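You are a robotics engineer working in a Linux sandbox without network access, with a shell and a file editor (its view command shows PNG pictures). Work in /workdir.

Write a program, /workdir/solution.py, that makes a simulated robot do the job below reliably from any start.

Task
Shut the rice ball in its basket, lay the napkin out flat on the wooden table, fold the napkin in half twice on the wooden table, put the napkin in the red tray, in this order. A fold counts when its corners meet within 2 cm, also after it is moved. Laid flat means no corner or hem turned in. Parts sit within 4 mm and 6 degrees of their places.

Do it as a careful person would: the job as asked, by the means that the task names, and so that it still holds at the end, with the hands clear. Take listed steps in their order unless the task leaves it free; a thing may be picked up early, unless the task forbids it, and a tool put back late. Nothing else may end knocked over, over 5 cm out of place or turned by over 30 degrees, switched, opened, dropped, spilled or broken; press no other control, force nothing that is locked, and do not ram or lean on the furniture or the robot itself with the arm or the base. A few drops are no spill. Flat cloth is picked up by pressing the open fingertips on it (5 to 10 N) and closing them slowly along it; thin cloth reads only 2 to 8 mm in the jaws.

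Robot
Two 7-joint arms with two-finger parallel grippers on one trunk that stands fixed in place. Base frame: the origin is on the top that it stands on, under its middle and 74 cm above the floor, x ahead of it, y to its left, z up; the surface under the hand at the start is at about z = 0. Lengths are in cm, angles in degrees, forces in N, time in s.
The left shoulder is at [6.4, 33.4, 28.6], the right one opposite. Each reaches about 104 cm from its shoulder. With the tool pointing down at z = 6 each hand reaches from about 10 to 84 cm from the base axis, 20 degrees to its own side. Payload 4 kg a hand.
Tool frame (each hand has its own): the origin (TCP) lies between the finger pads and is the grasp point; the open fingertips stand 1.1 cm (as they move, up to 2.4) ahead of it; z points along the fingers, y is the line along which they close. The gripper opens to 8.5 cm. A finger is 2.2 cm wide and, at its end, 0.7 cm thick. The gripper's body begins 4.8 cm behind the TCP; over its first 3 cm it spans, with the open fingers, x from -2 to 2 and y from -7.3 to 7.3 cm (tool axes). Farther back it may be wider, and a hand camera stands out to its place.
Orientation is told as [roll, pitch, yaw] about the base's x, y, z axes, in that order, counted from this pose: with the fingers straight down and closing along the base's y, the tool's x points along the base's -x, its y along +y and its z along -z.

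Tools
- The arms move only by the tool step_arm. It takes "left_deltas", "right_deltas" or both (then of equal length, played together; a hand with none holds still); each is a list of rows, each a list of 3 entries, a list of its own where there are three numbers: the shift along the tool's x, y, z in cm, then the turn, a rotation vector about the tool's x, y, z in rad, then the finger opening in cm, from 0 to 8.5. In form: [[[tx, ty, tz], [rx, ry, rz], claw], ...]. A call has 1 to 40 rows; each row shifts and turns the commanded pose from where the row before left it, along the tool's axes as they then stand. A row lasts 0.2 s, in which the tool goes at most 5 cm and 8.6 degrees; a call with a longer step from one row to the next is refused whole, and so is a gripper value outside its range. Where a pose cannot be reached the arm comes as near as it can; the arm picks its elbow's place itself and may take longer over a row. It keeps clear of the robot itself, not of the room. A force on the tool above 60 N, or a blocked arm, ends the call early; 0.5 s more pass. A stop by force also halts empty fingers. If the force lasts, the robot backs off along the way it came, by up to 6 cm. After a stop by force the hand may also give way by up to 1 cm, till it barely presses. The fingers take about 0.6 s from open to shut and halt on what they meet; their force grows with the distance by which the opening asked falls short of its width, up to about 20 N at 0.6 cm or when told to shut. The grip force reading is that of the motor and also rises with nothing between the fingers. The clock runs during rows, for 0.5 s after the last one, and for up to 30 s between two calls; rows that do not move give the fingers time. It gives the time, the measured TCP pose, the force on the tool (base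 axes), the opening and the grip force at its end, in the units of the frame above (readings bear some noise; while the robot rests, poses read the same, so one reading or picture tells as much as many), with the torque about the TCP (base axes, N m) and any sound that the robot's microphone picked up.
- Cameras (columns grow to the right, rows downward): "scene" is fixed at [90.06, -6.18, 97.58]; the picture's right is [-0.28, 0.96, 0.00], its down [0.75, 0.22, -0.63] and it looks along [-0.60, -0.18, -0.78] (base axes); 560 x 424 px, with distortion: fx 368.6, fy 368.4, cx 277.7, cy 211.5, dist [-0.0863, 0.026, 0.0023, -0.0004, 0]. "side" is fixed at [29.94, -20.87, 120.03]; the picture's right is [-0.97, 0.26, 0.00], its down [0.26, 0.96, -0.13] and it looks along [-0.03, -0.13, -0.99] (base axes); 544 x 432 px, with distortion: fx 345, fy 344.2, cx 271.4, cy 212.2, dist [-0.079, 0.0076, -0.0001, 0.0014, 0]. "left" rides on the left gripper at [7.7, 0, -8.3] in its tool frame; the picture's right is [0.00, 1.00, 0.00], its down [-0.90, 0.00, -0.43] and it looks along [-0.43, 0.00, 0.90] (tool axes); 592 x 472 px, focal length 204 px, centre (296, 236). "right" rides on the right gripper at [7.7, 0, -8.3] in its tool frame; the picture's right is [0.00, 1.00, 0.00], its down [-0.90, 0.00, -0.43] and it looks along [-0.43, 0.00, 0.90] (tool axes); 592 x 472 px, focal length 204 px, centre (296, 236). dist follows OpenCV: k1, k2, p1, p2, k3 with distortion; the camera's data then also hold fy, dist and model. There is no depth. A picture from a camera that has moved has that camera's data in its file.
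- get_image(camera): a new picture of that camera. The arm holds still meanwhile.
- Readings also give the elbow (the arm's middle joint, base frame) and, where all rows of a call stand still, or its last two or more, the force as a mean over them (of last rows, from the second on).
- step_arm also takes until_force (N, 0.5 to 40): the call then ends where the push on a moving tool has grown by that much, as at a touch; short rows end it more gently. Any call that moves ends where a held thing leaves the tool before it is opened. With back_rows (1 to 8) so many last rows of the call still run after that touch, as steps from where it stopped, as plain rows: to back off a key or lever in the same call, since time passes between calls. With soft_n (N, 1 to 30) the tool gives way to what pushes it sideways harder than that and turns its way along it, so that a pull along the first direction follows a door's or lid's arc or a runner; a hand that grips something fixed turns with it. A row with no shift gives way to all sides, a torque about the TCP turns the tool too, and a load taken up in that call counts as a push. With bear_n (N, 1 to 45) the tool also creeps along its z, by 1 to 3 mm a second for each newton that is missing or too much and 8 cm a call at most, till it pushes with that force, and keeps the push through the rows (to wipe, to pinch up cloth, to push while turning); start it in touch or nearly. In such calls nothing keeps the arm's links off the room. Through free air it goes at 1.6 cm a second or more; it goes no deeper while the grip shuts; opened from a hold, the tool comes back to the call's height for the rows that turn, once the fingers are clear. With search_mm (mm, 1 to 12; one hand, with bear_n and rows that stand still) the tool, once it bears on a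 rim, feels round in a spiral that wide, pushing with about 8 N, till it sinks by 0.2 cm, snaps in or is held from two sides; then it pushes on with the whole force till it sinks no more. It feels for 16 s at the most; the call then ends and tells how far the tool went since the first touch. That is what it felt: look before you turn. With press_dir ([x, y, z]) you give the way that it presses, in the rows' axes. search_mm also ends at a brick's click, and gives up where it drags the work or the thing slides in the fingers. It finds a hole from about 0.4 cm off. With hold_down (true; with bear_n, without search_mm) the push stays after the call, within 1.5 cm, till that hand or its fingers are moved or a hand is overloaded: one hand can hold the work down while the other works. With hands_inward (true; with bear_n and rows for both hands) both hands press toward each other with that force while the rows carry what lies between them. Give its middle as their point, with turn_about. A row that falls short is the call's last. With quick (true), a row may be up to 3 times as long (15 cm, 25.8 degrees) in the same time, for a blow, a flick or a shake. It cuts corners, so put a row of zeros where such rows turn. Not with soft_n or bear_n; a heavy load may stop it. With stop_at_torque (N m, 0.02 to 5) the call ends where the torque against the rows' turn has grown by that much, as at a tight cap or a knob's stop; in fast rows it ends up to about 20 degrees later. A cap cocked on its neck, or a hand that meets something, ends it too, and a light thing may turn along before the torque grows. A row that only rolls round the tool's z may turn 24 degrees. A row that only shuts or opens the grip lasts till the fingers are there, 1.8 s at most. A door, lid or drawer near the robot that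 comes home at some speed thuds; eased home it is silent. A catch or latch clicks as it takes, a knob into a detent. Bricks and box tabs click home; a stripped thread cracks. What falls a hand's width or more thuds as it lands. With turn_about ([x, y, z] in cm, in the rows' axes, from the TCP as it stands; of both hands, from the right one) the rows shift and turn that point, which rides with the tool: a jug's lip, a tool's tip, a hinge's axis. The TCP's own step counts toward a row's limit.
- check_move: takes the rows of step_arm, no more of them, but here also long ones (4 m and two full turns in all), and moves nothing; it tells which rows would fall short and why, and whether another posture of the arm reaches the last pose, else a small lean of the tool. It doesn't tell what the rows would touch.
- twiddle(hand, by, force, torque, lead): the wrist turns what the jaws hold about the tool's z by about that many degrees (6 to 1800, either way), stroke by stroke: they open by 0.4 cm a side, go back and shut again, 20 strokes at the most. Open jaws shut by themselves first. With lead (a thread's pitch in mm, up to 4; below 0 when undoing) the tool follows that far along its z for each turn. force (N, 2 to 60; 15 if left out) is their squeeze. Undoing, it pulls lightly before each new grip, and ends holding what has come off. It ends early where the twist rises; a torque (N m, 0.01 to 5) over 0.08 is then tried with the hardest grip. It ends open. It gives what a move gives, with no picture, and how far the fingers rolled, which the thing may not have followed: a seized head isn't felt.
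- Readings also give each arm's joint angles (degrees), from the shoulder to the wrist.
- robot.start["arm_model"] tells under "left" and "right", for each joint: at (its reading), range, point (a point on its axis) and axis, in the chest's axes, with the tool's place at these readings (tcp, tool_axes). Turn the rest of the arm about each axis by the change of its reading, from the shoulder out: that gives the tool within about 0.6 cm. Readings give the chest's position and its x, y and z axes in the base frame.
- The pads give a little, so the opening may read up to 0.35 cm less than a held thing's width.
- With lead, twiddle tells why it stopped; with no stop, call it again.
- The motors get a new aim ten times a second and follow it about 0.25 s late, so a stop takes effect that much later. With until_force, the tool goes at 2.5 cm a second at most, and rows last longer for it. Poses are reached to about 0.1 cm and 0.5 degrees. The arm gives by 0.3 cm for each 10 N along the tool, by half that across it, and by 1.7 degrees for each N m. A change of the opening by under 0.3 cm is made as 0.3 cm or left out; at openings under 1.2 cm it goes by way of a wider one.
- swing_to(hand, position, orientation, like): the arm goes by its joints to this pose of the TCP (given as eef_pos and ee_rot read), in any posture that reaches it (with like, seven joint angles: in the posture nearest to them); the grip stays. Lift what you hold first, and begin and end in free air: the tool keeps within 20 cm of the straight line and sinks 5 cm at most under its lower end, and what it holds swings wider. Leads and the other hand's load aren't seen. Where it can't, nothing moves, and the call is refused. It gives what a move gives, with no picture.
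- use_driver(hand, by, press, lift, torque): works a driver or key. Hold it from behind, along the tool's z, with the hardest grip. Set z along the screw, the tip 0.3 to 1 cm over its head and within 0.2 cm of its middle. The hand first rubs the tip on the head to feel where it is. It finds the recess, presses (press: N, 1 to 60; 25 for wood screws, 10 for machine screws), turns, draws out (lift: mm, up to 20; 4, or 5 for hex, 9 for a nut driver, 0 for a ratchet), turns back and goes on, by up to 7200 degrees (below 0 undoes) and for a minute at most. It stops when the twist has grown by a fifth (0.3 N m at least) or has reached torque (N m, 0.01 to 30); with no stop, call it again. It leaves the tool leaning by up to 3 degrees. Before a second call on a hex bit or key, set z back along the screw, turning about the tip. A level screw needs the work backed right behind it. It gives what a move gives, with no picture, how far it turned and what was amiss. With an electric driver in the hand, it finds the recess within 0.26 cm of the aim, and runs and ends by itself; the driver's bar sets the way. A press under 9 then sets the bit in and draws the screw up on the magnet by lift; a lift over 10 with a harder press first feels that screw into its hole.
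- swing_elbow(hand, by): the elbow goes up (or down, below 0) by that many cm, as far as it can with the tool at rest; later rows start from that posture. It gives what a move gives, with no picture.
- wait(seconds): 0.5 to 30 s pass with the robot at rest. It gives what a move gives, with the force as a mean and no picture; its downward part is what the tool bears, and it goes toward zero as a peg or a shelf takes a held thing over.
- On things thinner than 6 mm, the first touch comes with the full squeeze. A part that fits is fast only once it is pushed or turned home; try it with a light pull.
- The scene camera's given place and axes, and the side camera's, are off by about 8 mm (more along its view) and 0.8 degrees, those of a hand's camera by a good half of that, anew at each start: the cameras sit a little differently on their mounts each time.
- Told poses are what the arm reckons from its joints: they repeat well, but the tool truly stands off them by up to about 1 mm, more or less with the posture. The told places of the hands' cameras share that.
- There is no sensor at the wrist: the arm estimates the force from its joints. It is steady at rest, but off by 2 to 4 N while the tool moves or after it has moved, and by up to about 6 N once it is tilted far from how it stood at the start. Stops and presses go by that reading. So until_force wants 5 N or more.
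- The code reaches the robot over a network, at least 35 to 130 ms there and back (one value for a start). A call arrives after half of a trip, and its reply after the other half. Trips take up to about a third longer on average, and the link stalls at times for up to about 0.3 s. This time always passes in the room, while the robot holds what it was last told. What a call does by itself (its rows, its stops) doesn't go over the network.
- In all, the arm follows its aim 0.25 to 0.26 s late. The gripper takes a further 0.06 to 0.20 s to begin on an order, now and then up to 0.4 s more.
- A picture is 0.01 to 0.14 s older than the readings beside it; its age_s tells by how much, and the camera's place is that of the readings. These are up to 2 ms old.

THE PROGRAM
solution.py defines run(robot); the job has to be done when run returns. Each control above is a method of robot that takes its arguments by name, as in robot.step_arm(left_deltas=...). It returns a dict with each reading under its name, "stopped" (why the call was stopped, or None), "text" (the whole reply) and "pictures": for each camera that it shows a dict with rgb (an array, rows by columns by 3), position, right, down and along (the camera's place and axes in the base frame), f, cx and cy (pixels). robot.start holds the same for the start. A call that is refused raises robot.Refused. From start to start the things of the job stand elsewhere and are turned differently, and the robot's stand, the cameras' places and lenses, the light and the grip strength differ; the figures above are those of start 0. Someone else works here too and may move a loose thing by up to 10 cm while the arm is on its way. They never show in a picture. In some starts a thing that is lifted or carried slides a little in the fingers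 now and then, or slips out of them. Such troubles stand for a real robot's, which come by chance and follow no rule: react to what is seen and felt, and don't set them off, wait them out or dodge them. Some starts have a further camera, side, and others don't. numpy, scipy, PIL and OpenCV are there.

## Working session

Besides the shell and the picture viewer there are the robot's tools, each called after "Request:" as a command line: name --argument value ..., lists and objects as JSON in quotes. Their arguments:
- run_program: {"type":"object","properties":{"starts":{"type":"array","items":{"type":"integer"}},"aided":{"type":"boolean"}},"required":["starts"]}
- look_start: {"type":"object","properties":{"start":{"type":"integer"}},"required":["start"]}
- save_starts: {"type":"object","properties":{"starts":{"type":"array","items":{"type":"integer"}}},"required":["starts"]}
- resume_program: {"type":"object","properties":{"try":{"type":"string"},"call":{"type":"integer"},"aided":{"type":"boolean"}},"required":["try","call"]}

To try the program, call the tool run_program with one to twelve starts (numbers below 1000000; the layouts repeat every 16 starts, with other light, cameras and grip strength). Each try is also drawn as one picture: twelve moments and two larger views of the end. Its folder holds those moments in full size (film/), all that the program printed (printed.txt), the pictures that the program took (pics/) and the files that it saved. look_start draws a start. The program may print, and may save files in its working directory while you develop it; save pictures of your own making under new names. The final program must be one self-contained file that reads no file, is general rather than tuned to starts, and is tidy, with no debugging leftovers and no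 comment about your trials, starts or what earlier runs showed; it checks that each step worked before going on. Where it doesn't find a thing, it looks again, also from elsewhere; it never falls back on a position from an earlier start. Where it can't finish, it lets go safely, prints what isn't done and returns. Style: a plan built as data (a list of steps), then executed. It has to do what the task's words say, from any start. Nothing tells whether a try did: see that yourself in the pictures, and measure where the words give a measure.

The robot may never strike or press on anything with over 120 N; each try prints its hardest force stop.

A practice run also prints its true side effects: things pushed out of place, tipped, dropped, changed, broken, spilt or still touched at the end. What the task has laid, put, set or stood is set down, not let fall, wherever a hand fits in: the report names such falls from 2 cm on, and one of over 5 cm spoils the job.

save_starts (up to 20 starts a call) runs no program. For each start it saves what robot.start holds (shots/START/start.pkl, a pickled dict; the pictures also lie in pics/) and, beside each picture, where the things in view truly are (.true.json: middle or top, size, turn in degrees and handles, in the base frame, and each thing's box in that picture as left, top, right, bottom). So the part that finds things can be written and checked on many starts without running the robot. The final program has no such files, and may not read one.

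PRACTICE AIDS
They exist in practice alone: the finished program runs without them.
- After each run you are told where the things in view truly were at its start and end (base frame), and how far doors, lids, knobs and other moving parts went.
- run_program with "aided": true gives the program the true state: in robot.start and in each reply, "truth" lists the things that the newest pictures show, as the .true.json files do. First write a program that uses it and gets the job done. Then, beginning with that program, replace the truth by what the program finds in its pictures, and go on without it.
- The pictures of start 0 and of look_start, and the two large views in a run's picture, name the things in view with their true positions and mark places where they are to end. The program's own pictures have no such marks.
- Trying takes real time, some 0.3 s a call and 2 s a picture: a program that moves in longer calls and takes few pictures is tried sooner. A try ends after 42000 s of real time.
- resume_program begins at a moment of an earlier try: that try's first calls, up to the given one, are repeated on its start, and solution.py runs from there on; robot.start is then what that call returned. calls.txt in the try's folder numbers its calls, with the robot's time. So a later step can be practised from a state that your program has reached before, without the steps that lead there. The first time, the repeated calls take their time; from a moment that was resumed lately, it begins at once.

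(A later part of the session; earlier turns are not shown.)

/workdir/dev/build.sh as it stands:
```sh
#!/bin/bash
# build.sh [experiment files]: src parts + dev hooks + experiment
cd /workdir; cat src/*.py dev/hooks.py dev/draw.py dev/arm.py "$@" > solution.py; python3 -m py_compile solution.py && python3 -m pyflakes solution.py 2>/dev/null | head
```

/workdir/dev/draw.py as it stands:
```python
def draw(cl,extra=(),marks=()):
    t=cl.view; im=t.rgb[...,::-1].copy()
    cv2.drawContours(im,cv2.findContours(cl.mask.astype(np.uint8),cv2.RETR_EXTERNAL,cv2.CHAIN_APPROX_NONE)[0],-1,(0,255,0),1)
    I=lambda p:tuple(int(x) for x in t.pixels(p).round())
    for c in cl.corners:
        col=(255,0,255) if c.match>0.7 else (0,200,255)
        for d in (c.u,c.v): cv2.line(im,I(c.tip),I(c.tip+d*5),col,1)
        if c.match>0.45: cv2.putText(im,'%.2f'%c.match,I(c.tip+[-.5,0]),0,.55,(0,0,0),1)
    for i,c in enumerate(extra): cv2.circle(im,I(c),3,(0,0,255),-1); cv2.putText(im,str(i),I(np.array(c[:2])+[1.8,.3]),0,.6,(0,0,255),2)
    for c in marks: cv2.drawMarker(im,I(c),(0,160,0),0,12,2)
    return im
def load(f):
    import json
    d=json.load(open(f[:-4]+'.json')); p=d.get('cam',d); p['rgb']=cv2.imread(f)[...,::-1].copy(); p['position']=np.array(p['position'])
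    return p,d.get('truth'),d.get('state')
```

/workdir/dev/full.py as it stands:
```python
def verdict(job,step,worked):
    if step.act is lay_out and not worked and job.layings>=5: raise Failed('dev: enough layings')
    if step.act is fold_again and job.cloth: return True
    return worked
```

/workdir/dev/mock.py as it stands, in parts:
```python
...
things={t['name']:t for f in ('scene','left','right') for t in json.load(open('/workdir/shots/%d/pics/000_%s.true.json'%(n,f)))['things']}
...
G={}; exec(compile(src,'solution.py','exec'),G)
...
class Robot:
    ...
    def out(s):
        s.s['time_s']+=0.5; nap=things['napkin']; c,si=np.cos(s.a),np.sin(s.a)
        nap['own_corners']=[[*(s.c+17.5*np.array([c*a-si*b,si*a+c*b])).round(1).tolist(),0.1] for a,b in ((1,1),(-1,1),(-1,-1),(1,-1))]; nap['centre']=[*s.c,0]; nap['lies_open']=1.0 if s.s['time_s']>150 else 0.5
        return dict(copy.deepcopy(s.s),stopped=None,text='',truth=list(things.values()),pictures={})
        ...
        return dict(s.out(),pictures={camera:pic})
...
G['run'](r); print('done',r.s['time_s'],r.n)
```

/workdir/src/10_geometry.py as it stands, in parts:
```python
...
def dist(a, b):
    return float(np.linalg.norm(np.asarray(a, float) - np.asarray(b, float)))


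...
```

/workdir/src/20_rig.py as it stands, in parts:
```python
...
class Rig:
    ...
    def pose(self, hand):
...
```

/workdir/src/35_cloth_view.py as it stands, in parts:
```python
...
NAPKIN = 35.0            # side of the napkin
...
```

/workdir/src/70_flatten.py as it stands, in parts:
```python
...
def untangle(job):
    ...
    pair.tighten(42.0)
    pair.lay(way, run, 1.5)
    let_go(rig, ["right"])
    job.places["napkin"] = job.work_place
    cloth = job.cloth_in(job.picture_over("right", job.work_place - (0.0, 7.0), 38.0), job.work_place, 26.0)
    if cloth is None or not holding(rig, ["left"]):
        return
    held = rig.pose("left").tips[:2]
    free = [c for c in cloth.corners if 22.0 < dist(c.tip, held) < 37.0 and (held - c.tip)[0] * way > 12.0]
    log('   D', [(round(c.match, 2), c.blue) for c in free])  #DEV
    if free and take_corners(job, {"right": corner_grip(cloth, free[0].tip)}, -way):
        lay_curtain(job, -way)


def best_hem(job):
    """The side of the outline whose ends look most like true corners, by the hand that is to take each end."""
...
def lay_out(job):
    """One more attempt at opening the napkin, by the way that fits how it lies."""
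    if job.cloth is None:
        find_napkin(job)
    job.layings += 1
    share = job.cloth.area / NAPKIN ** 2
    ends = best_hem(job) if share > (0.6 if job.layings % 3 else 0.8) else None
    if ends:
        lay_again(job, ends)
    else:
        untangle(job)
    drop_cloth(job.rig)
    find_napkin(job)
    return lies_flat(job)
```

```bash
cd /workdir
python3 - <<'E'
s=open('dev/mock.py').read()
s=s.replace("r=Robot(); G['run'](r)","""r=Robot(); tb=things['wooden table']['top']; TR=[G['Tray'](np.array(things['red tray']['centre'][:2]),G['wrap'](things['red tray']['yaw'],90))]
P=lambda k:np.array(things[k]['centre'][:2])
G['find_table']=lambda p:G['Table'](tb[0]+39,tb[1]+69.5); G['mount_error']=lambda *a:np.zeros(3)
G['find_tray']=lambda p,t,c,h:TR[0]
G['find_basket']=lambda *a:P('rice basket')
G['find_ball']=lambda p,t,c,h,foot=.5:P('sticky rice ball' if foot==.5 else 'rice basket')
G['find_lid']=lambda p,t,c,h,foot=.5:P('woven lid' if foot==.5 else 'rice basket')
_step=r.step_arm; HELD=[0]
def step(left_deltas=None,right_deltas=None,**o):
    g0=r.s['left_finger_gap']; out=_step(left_deltas,right_deltas,**o); p=r.s['right_eef_pos']; q=r.s['left_eef_pos']
    if right_deltas:
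        g=right_deltas[-1][2]; r.s['right_grasp_force']=9 if g<5.1 else 0
        if g==0 and np.hypot(*(p[:2]-P('woven lid')))<1: HELD[0]=1
        if g>0: HELD[0]=0
        if HELD[0]: r.s['right_finger_gap']=2.16
        if 'until_force' in o and np.hypot(*(p[:2]-P('rice basket')))<1: p[2]=11.2 if HELD[0] else 9.6; return dict(r.out(),stopped='touch')
    if left_deltas and abs(q[2]-3.4)<.01 and not right_deltas and left_deltas[-1][2]==0:
        y=G['Rig'](type('S',(),dict(start=dict(st,**r.s)))).pose('left').yaw-180; TR[0]=G['Tray'](np.array(q[:2])+G['toward'](y+90)*12.3,G['wrap'](y,90))
    return r.out()
r.step_arm=step
G['run'](r)""")
open('dev/mock.py','w').write(s)
E
dev/build.sh dev/full.py; timeout 500 python3 dev/mock.py 0 2>&1 | tail -30; grep -vE "^#|NAP" /tmp/mock/log.txt | cut -c1-140 | head -70
```

```text
swing right call 67
swing right call 138
Not done (dev: enough layings): lay the napkin out flat; fold the napkin in half; fold the napkin in half again; put the napkin in the tray; slide the tray back.
swing left call 185
done 390.1 196
LAYOUT 0
   CAL left [0.0,0.0,0.0]
   CAL left [0.0,0.0,0.0]
   CAL right [0.0,0.0,0.0]
   CAL right [0.0,0.0,0.0]
   TABLE [0.0,0.0]
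STEP look_about True t=17 call 10
   SEEN basket [0.0,0.0]
   SEEN rice ball [0.0,0.0]
   BALL share 0.00 foot 0.00 [53.8,-67.6,2.8] 18
   GRIP 5.00 5.00 9
   SEEN basket [0.0,0.0]
   IN z 9.60 touch 9
   SEEN basket [0.0,0.0]
STEP put_ball_in_basket True t=55 call 34
   SEEN lid [0.0,0.0]
   LID share 0.26 [36.8,-77.9,3.7] 10
   SEEN basket [0.0,0.0]
   SEAT 11.20 touch
   SHUT [0.0,0.0] [36.8,-77.9,3.7] 10
STEP shut_basket True t=82 call 49
   TRAY [35.7,5.5] 5.00 [35.7,5.5,1.0] 95.00
   TRAY [37.5,32.5] -0.00 [35.7,5.5,1.0] 95.00
STEP make_room True t=99 call 59
   HEMS [3.9,9.1,9.4,5.4] [[33.6,-85.5],[33.6,-55.2],[-1.0,-55.2],[-1.0,-85.6]] (np.float64(5.258562625961501),2,1)
   CORNER left [-1.2,-55.1] [-0.3,0.2]
   CORNER right [33.6,-55.1] [0.8,0.2]
   PINCH [0.2,0.2] bias [0.0,0.0]
   TIGHT to 33.20 most 33.20 None [0.2,0.2]
   FLAT? area 0.964 marks 100 spread False off [-18.7,-69.6] 1.00
STEP lay_out False t=163 call 90
   HEMS [4.8,9.5,9.3,7.6] [[-1.1,-89.9],[33.5,-89.9],[33.6,-55.3],[1.0,-55.2]] (np.float64(5.630531787670303),2,1)
   CORNER left [33.7,-55.1] [0.4,0.4]
   CORNER right [33.7,-90.0] [0.3,-0.8]
   PINCH [0.2,0.2] bias [0.0,0.0]
   TIGHT to 33.20 most 33.20 None [0.2,0.2]
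   FLAT? area 0.964 marks 100 spread False off [-18.7,-69.6] 1.00
STEP lay_out False t=212 call 113
   HEMS [4.8,9.5,9.3,7.6] [[-1.1,-89.9],[33.5,-89.9],[33.6,-55.3],[1.0,-55.2]] (np.float64(5.630531787670303),2,1)
   CORNER left [33.7,-55.1] [0.4,0.4]
   CORNER right [33.7,-90.0] [0.3,-0.8]
   PINCH [0.2,0.2] bias [0.0,0.0]
   TIGHT to 33.20 most 33.20 None [0.2,0.2]
   FLAT? area 0.873 marks 90 spread False off [-19.3,-67.4] 1.00
STEP lay_out False t=260 call 136
   HEMS [3.9,9.1,9.4,5.4] [[33.6,-85.5],[33.6,-55.2],[-1.0,-55.2],[-1.0,-85.6]] (np.float64(5.258562625961501),2,1)
   CORNER left [-1.2,-55.1] [-0.3,0.2]
   CORNER right [33.6,-55.1] [0.8,0.2]
   PINCH [0.2,0.2] bias [0.0,0.0]
   TIGHT to 33.20 most 33.20 None [0.2,0.2]
   FLAT? area 0.964 marks 100 spread False off [-18.7,-69.6] 1.00
STEP lay_out False t=315 call 161
   HEMS [4.8,9.5,9.3,7.6] [[-1.1,-89.9],[33.5,-89.9],[33.6,-55.3],[1.0,-55.2]] (np.float64(5.630531787670303),2,1)
   CORNER left [33.7,-55.1] [0.4,0.4]
   CORNER right [33.7,-90.0] [0.3,-0.8]
   PINCH [0.2,0.2] bias [0.0,0.0]
   TIGHT to 33.20 most 33.20 None [0.2,0.2]
   FLAT? area 0.964 marks 100 spread False off [-18.7,-69.6] 1.00
STEP lay_out False t=364 call 184
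FAILED dev: enough layings
   TRAY [37.5,32.5] -0.00 [35.7,5.5,1.0] 95.00
   TRAY [35.7,5.5] 5.00 [35.7,5.5,1.0] 95.00
END t=390 real 8.73
```

```bash
cd /workdir && python3 - <<'E'
def sub(f,a,b):
    s=open(f).read(); assert s.count(a)==1,(f,a,s.count(a)); open(f,'w').write(s.replace(a,b))
sub('src/70_flatten.py','''    share = job.cloth.area / NAPKIN ** 2
    ends = best_hem(job) if share > (0.6 if job.layings % 3 else 0.8) else None
''','''    half_open = job.cloth.area > (0.6 if job.layings % 3 else 0.8) * NAPKIN ** 2
    ends = best_hem(job) if half_open and dist(job.cloth.middle, job.work_place) < 14.0 else None
''')
E
dev/build.sh dev/full.py; timeout 500 python3 dev/mock.py 0 2>&1 | tail -12; grep -vE "^#|NAP" /tmp/mock/log.txt | cut -c1-140 | tail -n +24 | head -50
```

```text
Not done (no try is left): fold the napkin in half; fold the napkin in half again; put the napkin in the tray; slide the tray back.
done 417.9000000000002 211
STEP make_room True t=99 call 59
   Q [7.8,-56.9] blue 1
   PINCH [0.2] bias [0.0]
   A 0.91 (1,1) way 1
   CORNER left [52.9,13.4] [0.5,0.9]
   PINCH [0.2] bias [0.0]
   TIGHT to 42.00 most 42.00 None [0.2,0.2]
   D [(0.94,(0,1))]
   CORNER right [18.0,13.4] [0.2,1.2]
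   PINCH [0.2] bias [0.0]
   TIGHT to 33.20 most 33.20 None [0.2,0.2]
   FLAT? area 0.997 marks 100 spread True off [0.0,-1.0] 1.00
STEP lay_out True t=202 call 103
   HOVER left [-0.0,0.1]
   HOVER right [-0.0,0.0]
   PINCH [0.2,0.2] bias [0.0,0.0]
   ERR [0.0,0.0]
   SIDES [34.3,34.3] [34.6,34.7] fill 1.018
   MISS  [35.0,35.0,35.0,35.0,49.5,49.5] top 5.90 open 1.00
STEP fold_once False t=232 call 120
   HEMS [9.3,9.0,9.1,9.5] [[52.7,13.4],[18.4,13.3],[18.4,-21.4],[52.7,-21.3]] (np.float64(5.63051550669175),0,-1)
   CORNER left [52.8,13.4] [1.6,1.3]
   CORNER right [52.8,-21.4] [2.3,-0.8]
   PINCH [0.2,0.2] bias [0.0,0.0]
   TIGHT to 33.20 most 33.20 None [0.2,0.2]
   FLAT? area 0.998 marks 100 spread True off [0.0,-1.0] 1.00
STEP lay_out True t=266 call 135
   HOVER left [-0.0,-0.0]
   HOVER right [-0.0,-0.0]
   PINCH [0.2,0.2] bias [0.0,0.0]
   ERR [0.1,0.1]
   SIDES [34.3,34.3] [34.6,34.7] fill 1.018
   MISS  [35.0,35.0,35.0,35.0,49.5,49.5] top 5.90 open 1.00
STEP fold_once False t=296 call 152
   HEMS [9.3,9.0,9.1,9.5] [[52.7,13.4],[18.4,13.3],[18.4,-21.4],[52.7,-21.3]] (np.float64(5.63051550669175),0,-1)
   CORNER left [52.8,13.4] [1.6,1.3]
   CORNER right [52.8,-21.4] [2.3,-0.8]
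   PINCH [0.2,0.2] bias [0.0,0.0]
   TIGHT to 33.20 most 33.20 None [0.2,0.2]
   FLAT? area 0.998 marks 100 spread True off [0.0,-1.0] 1.00
STEP lay_out True t=330 call 167
   HOVER left [-0.0,-0.0]
   HOVER right [-0.0,-0.0]
   PINCH [0.2,0.2] bias [0.0,0.0]
   ERR [0.1,0.1]
   SIDES [34.3,34.3] [34.6,34.7] fill 1.018
   MISS  [35.0,35.0,35.0,35.0,49.5,49.5] top 5.90 open 1.00
STEP fold_once False t=360 call 184
   HEMS [9.3,9.0,9.1,9.5] [[52.7,13.4],[18.4,13.3],[18.4,-21.4],[52.7,-21.3]] (np.float64(5.63051550669175),0,-1)
   CORNER left [52.8,13.4] [1.6,1.3]
```

```bash
cd /workdir && python3 - <<'E'
def sub(f,a,b):
    s=open(f).read(); assert s.count(a)==1,(f,a,s.count(a)); open(f,'w').write(s.replace(a,b))
sub('src/70_flatten.py','''    free = [c for c in cloth.corners if 22.0 < dist(c.tip, held) < 37.0 and (held - c.tip)[0] * way > 12.0]
''','''    free = [c for c in cloth.corners if 22.0 < dist(c.tip, held) < 37.0 and min((held - c.tip) * (way, 1)) > 10.0]
''')
sub('dev/full.py','job.layings>=5','job.layings>=4')
E
dev/build.sh dev/full.py
```

```text
(no output)
```

Request:
run_program --starts '[100,101,102,103,104,105,106,107,108,109,110,111]' --aided true

```text
start 100: the program ran to its end; ended at 337 s after 175 calls; force stops 0; side effects: none; picture: runs/042_start100/film.png
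truly, at the start (base frame, cm): rice basket middle [45.1, -48.1, 4.0], turned -150.0 degrees; sticky rice ball middle [50.7, -67.6, 3.2], turned 161.0 degrees; woven lid middle [36.2, -75.2, 3.6], turned -65.0 degrees; napkin middle [14.9, -74.9, 1.8], its own corners [[19.9, -73.4, 0.1], [23.1, -81.4, 1.1], [11.8, -81.0, 0.1], [7.8, -62.1, 0.1]], 28% lying open; wooden table top [16.5, -22.5, 0.0], turned -90.0 degrees; rice tray top [36.0, -0.3, 0.4], turned 78.0 degrees; red tray middle [36.0, -0.3, 1.0], turned 78.0 degrees
truly, at the end (base frame, cm): rice basket middle [45.2, -47.9, 4.0], turned -151.0 degrees; sticky rice ball middle [45.3, -47.9, 5.6], turned 159.0 degrees; woven lid middle [45.2, -47.8, 7.6], turned -68.0 degrees; napkin middle [34.8, -18.5, 0.7], its own corners [[16.4, -10.1, 3.1], [47.6, -13.0, 0.4], [54.4, -30.3, 0.7], [19.7, -29.0, 0.1]], 51% lying open; wooden table top [16.5, -22.5, 0.0], turned -90.0 degrees; rice tray top [36.0, -0.3, 0.4], turned 78.0 degrees; red tray middle [36.0, -0.3, 1.0], turned 78.0 degrees; rice board middle [46.0, -71.7, 0.5], turned 74.0 degrees
Not done (dev: enough layings): lay the napkin out flat; fold the napkin in half; fold the napkin in half again; put the napkin in the tray; slide the tray back.

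start 101: the program ran to its end; ended at 311 s after 169 calls; force stops 0; side effects: rice ball broken; picture: runs/042_start101/film.png
truly, at the start (base frame, cm): rice basket middle [50.1, -52.0, 4.0], turned 79.0 degrees; sticky rice ball middle [44.7, -42.6, 2.2], turned 94.0 degrees; woven lid middle [44.7, -75.7, 4.0], turned -74.0 degrees; napkin middle [19.8, -77.2, 1.8], its own corners [[23.5, -72.8, 0.1], [30.3, -80.8, 1.0], [21.9, -85.2, 0.1], [5.3, -68.8, 0.1]], 34% lying open; wooden table top [16.5, -22.5, 0.0], turned -90.0 degrees; rice tray top [33.1, 2.3, 0.4], turned 67.0 degrees; rice board middle [43.1, -69.9, 0.5], turned 85.0 degrees; red tray middle [33.1, 2.3, 1.0], turned 67.0 degrees
truly, at the end (base frame, cm): rice basket middle [50.3, -52.0, 4.0], turned 79.0 degrees; sticky rice ball middle [50.4, -51.8, 5.6], turned 95.0 degrees; woven lid middle [50.3, -52.0, 7.6], turned -73.0 degrees; napkin middle [32.0, -15.3, 0.9], its own corners [[51.9, -25.5, 0.4], [42.4, -8.8, 0.3], [14.1, -4.2, 3.4], [22.5, -28.5, 0.1]], 46% lying open; wooden table top [16.5, -22.5, 0.0], turned -90.0 degrees; rice tray top [33.0, 2.6, 0.4], turned 67.0 degrees; red tray middle [33.0, 2.6, 1.0], turned 67.0 degrees; rice board middle [43.1, -69.9, 0.5], turned 85.0 degrees
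Not done (dev: enough layings): lay the napkin out flat; fold the napkin in half; fold the napkin in half again; put the napkin in the tray; slide the tray back.

start 102: the program ran to its end; ended at 382 s after 197 calls; force stops 0; side effects: none; picture: runs/042_start102/film.png
truly, at the start (base frame, cm): rice basket middle [46.8, -57.5, 4.0], turned 9.0 degrees; sticky rice ball middle [45.7, -91.1, 2.7], turned 2.0 degrees; woven lid middle [34.7, -87.6, 3.5], turned 172.0 degrees; napkin middle [17.7, -86.9, 1.8], its own corners [[21.8, -85.5, 0.1], [27.7, -91.3, 1.3], [16.7, -94.3, 0.1], [7.3, -73.9, 0.1]], 34% lying open; wooden table top [16.5, -27.5, 0.0], turned -90.0 degrees; rice tray top [37.0, -2.8, 0.4], turned 107.0 degrees; red tray middle [37.0, -2.8, 1.0], turned 107.0 degrees
truly, at the end (base frame, cm): rice basket middle [46.8, -57.4, 4.0], turned 9.0 degrees; sticky rice ball middle [46.6, -56.4, 5.6], turned 4.0 degrees; woven lid middle [46.7, -57.5, 7.6], turned 170.0 degrees; napkin middle [30.4, -31.8, 2.0], its own corners [[37.0, -37.9, 0.1], [28.5, -18.4, 0.2], [34.7, -36.5, 0.1], [36.4, -31.4, 0.7]], 21% lying open; wooden table top [16.5, -27.5, 0.0], turned -90.0 degrees; rice tray top [36.9, -2.9, 0.4], turned 107.0 degrees; red tray middle [36.9, -2.9, 1.0], turned 107.0 degrees
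Not done (dev: enough layings): lay the napkin out flat; fold the napkin in half; fold the napkin in half again; put the napkin in the tray; slide the tray back.

start 103: the program ran to its end; ended at 342 s after 185 calls; force stops 0; side effects: rice ball broken; picture: runs/042_start103/film.png
truly, at the start (base frame, cm): rice basket middle [46.9, -50.3, 4.0], turned -159.0 degrees; sticky rice ball middle [43.5, -64.8, 3.2], turned -84.0 degrees; woven lid middle [37.4, -82.7, 3.6], turned 156.0 degrees; napkin middle [11.8, -75.6, 1.5], its own corners [[15.7, -74.7, 0.1], [19.5, -83.1, 0.9], [7.5, -87.1, 0.1], [5.0, -62.4, 0.1]], 31% lying open; wooden table top [16.5, -22.5, 0.0], turned -90.0 degrees; rice tray top [33.0, 5.8, 0.4], turned 71.0 degrees; red tray middle [33.0, 5.8, 1.0], turned 71.0 degrees; salad leaflet middle [11.1, -119.0, 13.3], turned 90.0 degrees
truly, at the end (base frame, cm): rice basket middle [47.1, -50.2, 4.0], turned -159.0 degrees; sticky rice ball middle [47.0, -50.0, 5.6], turned -86.0 degrees; woven lid middle [47.1, -50.2, 7.6], turned 159.0 degrees; napkin middle [33.2, -11.8, 0.8], its own corners [[16.1, 1.6, 0.1], [41.8, -7.0, 0.1], [53.7, -21.0, 1.1], [18.7, -20.1, 0.1]], 43% lying open; wooden table top [16.5, -22.5, 0.0], turned -90.0 degrees; rice tray top [33.0, 5.8, 0.4], turned 71.0 degrees; red tray middle [33.0, 5.8, 1.0], turned 71.0 degrees; rice board middle [44.2, -73.2, 0.5], turned 76.0 degrees
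Not done (dev: enough layings): lay the napkin out flat; fold the napkin in half; fold the napkin in half again; put the napkin in the tray; slide the tray back.

start 104: the program ran to its end; ended at 324 s after 171 calls; force stops 0; side effects: none; picture: runs/042_start104/film.png
truly, at the start (base frame, cm): rice basket middle [43.1, -49.0, 4.0], turned 123.0 degrees; sticky rice ball middle [48.7, -63.7, 3.2], turned 20.0 degrees; woven lid middle [40.3, -83.8, 3.6], turned 51.0 degrees; napkin middle [21.2, -77.9, 1.6], its own corners [[25.7, -77.8, 0.1], [26.7, -87.9, 1.8], [17.1, -89.8, 0.1], [12.7, -62.8, 0.3]], 36% lying open; wooden table top [16.5, -22.5, 0.0], turned -90.0 degrees; rice tray top [35.8, 3.7, 0.4], turned 58.0 degrees; rice board middle [43.3, -70.4, 0.5], turned 82.0 degrees; red tray middle [35.8, 3.7, 1.0], turned 58.0 degrees
truly, at the end (base frame, cm): rice basket middle [43.2, -48.9, 4.0], turned 123.0 degrees; sticky rice ball middle [43.1, -48.5, 5.6], turned 28.0 degrees; woven lid middle [43.1, -49.0, 7.6], turned 51.0 degrees; napkin middle [31.7, -13.1, 0.9], its own corners [[13.2, -1.5, 2.1], [42.1, -10.2, 2.2], [50.7, -24.8, 0.5], [16.2, -22.0, 0.1]], 45% lying open; wooden table top [16.5, -22.5, 0.0], turned -90.0 degrees; rice tray top [35.7, 3.9, 0.4], turned 59.0 degrees; red tray middle [35.7, 3.9, 1.0], turned 59.0 degrees; rice board middle [43.3, -70.3, 0.5], turned 82.0 degrees
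Not done (dev: enough layings): lay the napkin out flat; fold the napkin in half; fold the napkin in half again; put the napkin in the tray; slide the tray back.

start 105: the program ran to its end; ended at 303 s after 169 calls; force stops 0; side effects: none; picture: runs/042_start105/film.png
truly, at the start (base frame, cm): rice basket middle [47.6, -50.3, 4.0], turned 71.0 degrees; sticky rice ball middle [34.3, -62.6, 2.8], turned 140.0 degrees; woven lid middle [42.9, -81.6, 3.7], turned -61.0 degrees; napkin middle [22.9, -78.9, 1.9], its own corners [[25.2, -76.0, 0.1], [30.3, -81.4, 0.1], [21.2, -89.6, 0.1], [10.5, -69.2, 0.1]], 33% lying open; wooden table top [16.5, -22.5, 0.0], turned -90.0 degrees; rice tray top [39.4, 4.1, 0.4], turned 102.0 degrees; rice board middle [41.2, -69.9, 0.5], turned 90.0 degrees; red tray middle [39.4, 4.1, 1.0], turned 102.0 degrees
truly, at the end (base frame, cm): rice basket middle [47.8, -50.2, 4.0], turned 71.0 degrees; sticky rice ball middle [48.7, -50.3, 5.6], turned 143.0 degrees; woven lid middle [47.7, -50.3, 7.6], turned -63.0 degrees; napkin middle [36.8, -13.3, 0.8], its own corners [[53.7, -25.1, 0.5], [48.7, -7.2, 0.6], [27.4, -1.9, 1.1], [18.7, -23.2, 0.4]], 47% lying open; wooden table top [16.5, -22.5, 0.0], turned -90.0 degrees; rice tray top [39.3, 3.9, 0.4], turned 102.0 degrees; red tray middle [39.3, 3.9, 1.0], turned 102.0 degrees; rice board middle [41.2, -69.8, 0.5], turned 90.0 degrees
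Not done (dev: enough layings): lay the napkin out flat; fold the napkin in half; fold the napkin in half again; put the napkin in the tray; slide the tray back.

start 106: the program ran to its end; ended at 354 s after 185 calls; force stops 0; side effects: none; picture: runs/042_start106/film.png
truly, at the start (base frame, cm): rice basket middle [46.6, -53.6, 4.0], turned -172.0 degrees; sticky rice ball middle [38.7, -68.2, 2.3], turned -171.0 degrees; woven lid middle [38.1, -87.2, 3.6], turned -131.0 degrees; napkin middle [19.5, -83.9, 1.7], its own corners [[22.6, -81.3, 0.1], [30.0, -86.2, 1.6], [20.4, -93.1, 0.1], [5.0, -76.0, 0.1]], 32% lying open; wooden table top [16.5, -27.5, 0.0], turned -90.0 degrees; rice tray top [39.9, -0.4, 0.4], turned 92.0 degrees; red tray middle [39.9, -0.4, 1.0], turned 92.0 degrees; rice board middle [45.1, -75.5, 0.5], turned 78.0 degrees
truly, at the end (base frame, cm): rice basket middle [46.6, -53.8, 4.0], turned -171.0 degrees; sticky rice ball middle [46.7, -53.8, 5.6], turned -170.0 degrees; woven lid middle [46.6, -53.9, 7.6], turned -130.0 degrees; napkin middle [36.4, -17.7, 0.7], its own corners [[53.1, -12.2, 2.3], [26.0, -6.6, 0.1], [18.0, -26.2, 0.5], [52.5, -30.1, 0.1]], 47% lying open; wooden table top [16.5, -27.5, 0.0], turned -90.0 degrees; rice tray top [39.9, -0.3, 0.4], turned 91.0 degrees; red tray middle [39.9, -0.3, 1.0], turned 91.0 degrees
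Not done (dev: enough layings): lay the napkin out flat; fold the napkin in half; fold the napkin in half again; put the napkin in the tray; slide the tray back.

start 107: the program ran to its end; ended at 360 s after 197 calls; force stops 1, the hardest at 60 N; side effects: none; picture: runs/042_start107/film.png
truly, at the start (base frame, cm): rice basket middle [43.1, -51.7, 4.0], turned 162.0 degrees; sticky rice ball middle [46.4, -71.5, 2.2], turned 29.0 degrees; woven lid middle [33.0, -87.1, 3.6], turned -70.0 degrees; napkin middle [10.0, -80.6, 1.8], its own corners [[14.1, -78.3, 0.1], [18.7, -86.1, 0.8], [10.5, -91.1, 0.1], [-2.4, -70.8, 0.1]], 28% lying open; wooden table top [11.5, -27.5, 0.0], turned -90.0 degrees; rice tray top [31.5, -5.9, 0.4], turned 81.0 degrees; red tray middle [31.5, -5.9, 1.0], turned 81.0 degrees
truly, at the end (base frame, cm): rice basket middle [43.2, -51.6, 4.0], turned 161.0 degrees; sticky rice ball middle [43.3, -51.6, 5.6], turned 31.0 degrees; woven lid middle [43.1, -51.5, 7.6], turned -74.0 degrees; napkin middle [32.5, -5.8, 1.0], its own corners [[41.5, 0.9, 1.8], [42.0, 0.6, 1.2], [41.7, 1.3, 0.8], [41.9, 1.4, 0.7]], 25% lying open; wooden table top [11.5, -27.5, 0.0], turned -90.0 degrees; rice tray top [31.4, -5.7, 0.4], turned 81.0 degrees; red tray middle [31.4, -5.7, 1.0], turned 81.0 degrees
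Done.

start 108: the program ran to its end; ended at 298 s after 157 calls; force stops 0; side effects: none; picture: runs/042_start108/film.png
truly, at the start (base frame, cm): rice basket middle [50.2, -47.3, 4.0], turned -20.0 degrees; sticky rice ball middle [38.7, -60.2, 2.9], turned 66.0 degrees; woven lid middle [41.2, -76.9, 3.6], turned 2.0 degrees; napkin middle [16.6, -79.9, 1.7], its own corners [[21.2, -77.9, 0.1], [23.6, -87.3, 1.8], [14.1, -89.0, 0.1], [4.7, -68.6, 0.4]], 31% lying open; wooden table top [16.5, -22.5, 0.0], turned -90.0 degrees; rice tray top [38.4, 3.4, 0.4], turned 89.0 degrees; red tray middle [38.4, 3.4, 1.0], turned 89.0 degrees; rice board middle [46.2, -66.9, 0.5], turned 96.0 degrees
truly, at the end (base frame, cm): rice basket middle [51.0, -47.6, 4.0], turned -19.0 degrees; sticky rice ball middle [51.8, -47.7, 5.6], turned 66.0 degrees; woven lid middle [51.1, -47.7, 7.6], turned 1.0 degrees; napkin middle [36.4, -13.1, 0.7], its own corners [[25.7, -4.0, 0.2], [51.8, -7.0, 0.1], [52.4, -24.2, 1.2], [18.2, -21.1, 0.2]], 41% lying open; wooden table top [16.5, -22.5, 0.0], turned -90.0 degrees; rice tray top [38.5, 3.4, 0.4], turned 89.0 degrees; red tray middle [38.5, 3.4, 1.0], turned 89.0 degrees; rice board middle [46.2, -66.9, 0.5], turned 96.0 degrees
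Not done (dev: enough layings): lay the napkin out flat; fold the napkin in half; fold the napkin in half again; put the napkin in the tray; slide the tray back.

start 109: the program ran to its end; ended at 375 s after 192 calls; force stops 0; side effects: none; picture: runs/042_start109/film.png
truly, at the start (base frame, cm): rice basket middle [44.1, -49.5, 4.0], turned 44.0 degrees; sticky rice ball middle [35.6, -70.7, 2.2], turned 14.0 degrees; woven lid middle [48.5, -80.7, 3.7], turned -70.0 degrees; napkin middle [17.0, -73.2, 1.7], its own corners [[20.6, -71.5, 0.1], [27.1, -75.1, 1.2], [15.2, -84.8, 0.1], [4.3, -62.5, 0.1]], 33% lying open; wooden table top [16.5, -22.5, 0.0], turned -90.0 degrees; rice tray top [35.5, 1.9, 0.4], turned 100.0 degrees; red tray middle [35.5, 1.9, 1.0], turned 100.0 degrees; rice board middle [45.5, -70.0, 0.5], turned 90.0 degrees
truly, at the end (base frame, cm): rice basket middle [44.3, -49.5, 4.0], turned 44.0 degrees; sticky rice ball middle [44.4, -49.5, 5.6], turned 14.0 degrees; woven lid middle [44.3, -49.4, 7.6], turned -64.0 degrees; napkin middle [34.9, -15.3, 0.9], its own corners [[52.0, -7.0, 0.8], [22.0, -8.1, 0.1], [16.9, -27.5, 0.4], [52.2, -25.7, 0.1]], 48% lying open; wooden table top [16.5, -22.5, 0.0], turned -90.0 degrees; rice tray top [35.6, 2.0, 0.4], turned 100.0 degrees; red tray middle [35.6, 2.0, 1.0], turned 100.0 degrees; rice board middle [45.5, -70.0, 0.5], turned 90.0 degrees
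Not done (dev: enough layings): lay the napkin out flat; fold the napkin in half; fold the napkin in half again; put the napkin in the tray; slide the tray back.

start 110: the program ran to its end; ended at 369 s after 201 calls; force stops 0; side effects: none; picture: runs/042_start110/film.png
truly, at the start (base frame, cm): rice basket middle [44.6, -47.0, 4.0], turned -78.0 degrees; sticky rice ball middle [39.0, -59.2, 2.2], turned 13.0 degrees; woven lid middle [41.6, -77.0, 3.8], turned -23.0 degrees; napkin middle [15.9, -76.6, 1.7], its own corners [[21.6, -75.3, 0.9], [22.4, -84.8, 1.0], [11.9, -87.3, 0.1], [10.2, -61.2, 0.1]], 34% lying open; wooden table top [16.5, -22.5, 0.0], turned -90.0 degrees; rice tray top [36.5, 2.0, 0.4], turned 79.0 degrees; red tray middle [36.5, 2.0, 1.0], turned 79.0 degrees; rice board middle [47.3, -70.3, 0.5], turned 86.0 degrees
truly, at the end (base frame, cm): rice basket middle [44.6, -46.9, 4.0], turned -78.0 degrees; sticky rice ball middle [44.6, -46.9, 5.6], turned 11.0 degrees; woven lid middle [44.6, -46.9, 7.6], turned -26.0 degrees; napkin middle [32.3, -15.1, 0.8], its own corners [[18.0, -4.0, 1.0], [44.2, -12.4, 0.9], [50.3, -26.7, 0.5], [15.8, -25.1, 1.5]], 47% lying open; wooden table top [16.5, -22.5, 0.0], turned -90.0 degrees; rice tray top [36.3, 2.1, 0.4], turned 78.0 degrees; red tray middle [36.3, 2.1, 1.0], turned 78.0 degrees; rice board middle [47.3, -70.3, 0.5], turned 86.0 degrees
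Not done (dev: enough layings): lay the napkin out flat; fold the napkin in half; fold the napkin in half again; put the napkin in the tray; slide the tray back.

start 111: the program ran to its end; ended at 361 s after 196 calls; force stops 0; side effects: none; picture: runs/042_start111/film.png
truly, at the start (base frame, cm): rice basket middle [50.4, -50.7, 4.0], turned 79.0 degrees; sticky rice ball middle [34.5, -63.5, 3.2], turned -32.0 degrees; woven lid middle [35.6, -81.6, 3.6], turned -128.0 degrees; napkin middle [12.5, -75.2, 1.7], its own corners [[17.6, -72.9, 0.1], [19.6, -83.6, 1.8], [6.5, -83.6, 0.1], [2.1, -63.6, 0.2]], 32% lying open; wooden table top [16.5, -22.5, 0.0], turned -90.0 degrees; rice tray top [38.1, 1.3, 0.4], turned 91.0 degrees; red tray middle [38.1, 1.3, 1.0], turned 91.0 degrees
truly, at the end (base frame, cm): rice basket middle [50.4, -50.8, 4.0], turned 79.0 degrees; sticky rice ball middle [50.4, -50.9, 5.6], turned -32.0 degrees; woven lid middle [50.4, -50.9, 7.6], turned -129.0 degrees; napkin middle [41.0, -19.1, 0.9], its own corners [[51.0, -6.3, 0.1], [25.4, -11.9, 1.5], [33.5, -24.7, 0.4], [43.4, -28.4, 1.9]], 43% lying open; wooden table top [16.5, -22.5, 0.0], turned -90.0 degrees; rice tray top [38.1, 1.3, 0.4], turned 91.0 degrees; red tray middle [38.1, 1.3, 1.0], turned 91.0 degrees; rice board middle [41.1, -71.1, 0.5], turned 103.0 degrees
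Not done (dev: enough layings): lay the napkin out flat; fold the napkin in half; fold the napkin in half again; put the napkin in the tray; slide the tray back.
```

```bash
cd /workdir; for s in 100 107; do echo "== $s"; grep -vE "^#|NAP" runs/042_start$s/log.txt | cut -c1-150 | head -64; done
```

```text
== 100
LAYOUT 4
   CAL left [-2.0,3.0,10.0]
   CAL left [-3.0,3.0,10.0]
   CAL right [-1.0,-1.0,1.0]
   CAL right [-0.0,-1.0,1.0]
   TABLE [0.7,0.0]
STEP look_about True t=13 call 10
   SEEN basket [1.9,-0.6]
   SEEN rice ball [0.8,-2.1]
   BALL share 0.69 foot 1.00 [50.7,-67.6,3.2] 0
   GRIP 4.70 4.96 6.90
   SEEN basket [1.8,-0.7]
   IN z 9.57 stopped in row 15 (right hand): the force on the tool changed by as much as was asked; the commanded pose now lies on the row's line,as f
   SEEN basket [1.9,-0.3]
STEP put_ball_in_basket True t=57 call 41
   SEEN lid [-1.5,-1.1]
   LID share 0.04 [36.2,-75.2,3.6] 8
   SEEN basket [3.0,-1.2]
   SEAT 11.56 stopped in row 12 (right hand): the force on the tool changed by as much as was asked; the commanded pose now lies on the row's line,as 
   SEAT search 11.24 None
   SHUT [-1.5,3.7] [45.2,-47.8,7.6] 0
STEP shut_basket True t=98 call 58
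   TRAY [36.3,-0.3] -11.54 [36.0,-0.3,1.0] 78.00
   TRAY [38.4,32.6] 0.00 [38.1,32.6,1.0] 90.00
STEP make_room True t=113 call 68
   Q [14.4,-69.7] blue 1
   PINCH [0.2] bias [1.4]
   A 0.85 (1,0) way -1
   CORNER left [40.7,-2.4] [0.5,-1.0]
   PINCH [0.12] bias [3.0]
   TIGHT to 41.73 most 42.00 None [0.12,0.2]
   D [(0.93,(0,0))]
   CORNER right [45.2,-0.4] [-2.2,-1.9]
   PINCH [0.16] bias [0.4]
   TIGHT to 32.54 most 33.20 stopped in row 9 (left hand):  [0.12,0.16]
   FLAT? area 0.967 marks 97 spread False off [-1.0,-1.3] 0.93
STEP lay_out False t=209 call 114
   HEMS [3.6,8.5,9.0,2.1] [[52.7,12.6],[17.9,12.1],[19.6,-22.6],[54.2,-20.3]] (np.float64(5.266966208197293),1,2)
   CORNER left [17.8,12.2] [-1.0,3.6]
   CORNER right [19.5,-22.9] [-0.0,8.2]
   PINCH [0.2,0.16] bias [1.5,1.2]
   TIGHT to 32.32 most 33.20 stopped in row 9 (left hand):  [0.2,0.16]
   FLAT? area 0.974 marks 96 spread False off [0.5,0.2] 0.93
STEP lay_out False t=248 call 131
   HEMS [5.6,9.2,9.1,1.2] [[19.6,-19.4],[54.5,-19.8],[53.1,15.5],[18.7,13.8]] (np.float64(5.559468148405406),2,1)
   CORNER left [53.3,15.3] [-1.2,-5.6]
   CORNER right [54.7,-19.8] [-0.3,-4.8]
   PINCH [0.16,0.16] bias [1.8,1.0]
   TIGHT to 31.91 most 33.20 stopped in row 8 (left hand):  [0.16,0.16]
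   FLAT? area 0.986 marks 97 spread False off [-1.3,0.4] 0.95
STEP lay_out False t=277 call 146
   HEMS [8.9,8.7,1.6,7.9] [[17.1,14.4],[19.0,-20.9],[53.5,-19.5],[52.3,13.9]] (np.float64(5.332098013695995),0,1)
   CORNER left [17.0,14.6] [7.5,-1.8]
   CORNER right [18.6,-20.8] [6.6,4.2]
   PINCH [0.2,0.16] bias [2.1,0.1]
   TIGHT to 32.07 most 33.20 stopped in row 9 (right hand): [0.2,0.16]
   FLAT? area 0.969 marks 93 spread False off [1.4,-0.0] 0.93
STEP lay_out False t=315 call 163
FAILED dev: enough layings
   TRAY [38.4,32.6] 0.00 [38.1,32.6,1.0] 90.00
   TRAY [36.3,-0.3] -11.41 [36.0,-0.3,1.0] 78.00
END t=337 real 729.34
== 107
LAYOUT 11
   CAL left [-4.0,-2.0,-5.0]
   CAL left [-4.0,-2.0,-5.0]
   CAL right [2.0,-2.0,11.0]
   CAL right [2.0,-1.0,10.0]
   TABLE [0.4,0.5]
STEP look_about True t=13 call 10
   SEEN basket [0.4,0.4]
   SEEN rice ball [0.5,0.1]
   BALL share 0.22 foot 0.00 [46.4,-71.5,2.2] 0
   GRIP 5.00 5.20 7.20
   SEEN basket [0.3,-1.4]
   IN z 9.47 stopped in row 16 (right hand): the force on the tool changed by as much as was asked; the commanded pose now lies on the row's line,as f
   SEEN basket [-0.0,-1.3]
STEP put_ball_in_basket True t=56 call 38
   SEEN lid [-2.6,-3.4]
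   LID share 0.22 [33.0,-87.1,3.6] 7
   SEEN basket [0.1,0.9]
   SEAT 11.23 stopped in row 13 (right hand): the force on the tool changed by as much as was asked; the commanded pose now lies on the row's line,as 
   SHUT [-0.5,2.7] [43.1,-51.5,7.6] 0
STEP shut_basket True t=87 call 54
   TRAY [31.6,-5.7] -8.83 [31.5,-5.9,1.0] 81.00
   TRAY [33.0,28.2] 0.00 [32.9,28.0,1.0] 90.00
STEP make_room True t=103 call 64
   Q [6.6,-74.9] blue 1
   PINCH [0.2] bias [2.5]
   A 0.91 (1,0) way -1
   CORNER left [31.9,-7.9] [0.8,1.1]
   PINCH [0.17] bias [2.5]
   TIGHT to 40.95 most 42.00 stopped in row 17 (left hand): [0.17,0.2]
   D [(0.93,(0,0))]
   CORNER right [40.5,-7.1] [-2.2,-0.2]
   PINCH [0.17] bias [1.0]
   TIGHT to 33.02 most 33.20 None [0.17,0.17]
   FLAT? area 0.962 marks 99 spread False off [-0.3,-0.4] 0.93
STEP lay_out False t=203 call 111
   HEMS [9.1,3.0,9.0,8.6] [[14.6,-24.8],[48.1,-23.5],[48.6,10.7],[13.7,10.0]] (np.float64(5.087123658471679),2,3)
   CORNER left [48.6,11.0] [0.8,-4.9]
   CORNER right [13.6,10.0] [1.1,-2.7]
   PINCH [0.17,0.17] bias [1.8,1.9]
   TIGHT to 33.24 most 33.20 None [0.17,0.17]
   FLAT? area 0.999 marks 100 spread True off [-0.8,-0.1] 0.97
STEP lay_out True t=232 call 126
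   HOVER left [0.0,0.1]
   HOVER right [0.0,0.0]
   PINCH [0.24,0.2] bias [1.4,2.0]
   ERR [0.6,0.9]
   SIDES [35.0,35.5] [17.6,17.5] fill 1.019
   MISS  [0.3,0.8,35.1,35.3,35.4,35.6] top 1.40 open 0.50
STEP fold_once True t=263 call 143
   EDGE [10.8,-11.6] 0.25
   PINCH [0.44] bias [1.4]
   MISS swept [0.1,0.4,0.4,1.9,2.0,2.1] top 1.90 open 0.26
   SIDES [17.2,17.2] [17.5,17.3] fill 1.043
   MISS  [0.1,0.4,0.4,1.7,1.8,1.9] top 1.80 open 0.26
STEP fold_again True t=295 call 159
   TRAY [33.0,28.3] -0.00 [32.9,28.0,1.0] 90.00
   TRAY [38.8,14.8] 0.00 [38.6,14.5,1.0] 90.00
   CORNER left [46.1,-3.1] [1.5,1.3]
   CORNER right [46.2,-20.4] [3.5,-3.2]
   PINCH [0.24,0.27] bias [1.3,0.8]
   HELD [0.24,0.27]
   MISS tray [0.2,0.8,1.0,1.0,1.3,1.5] top 3.00 open 0.24
STEP put_in_tray True t=338 call 185
```

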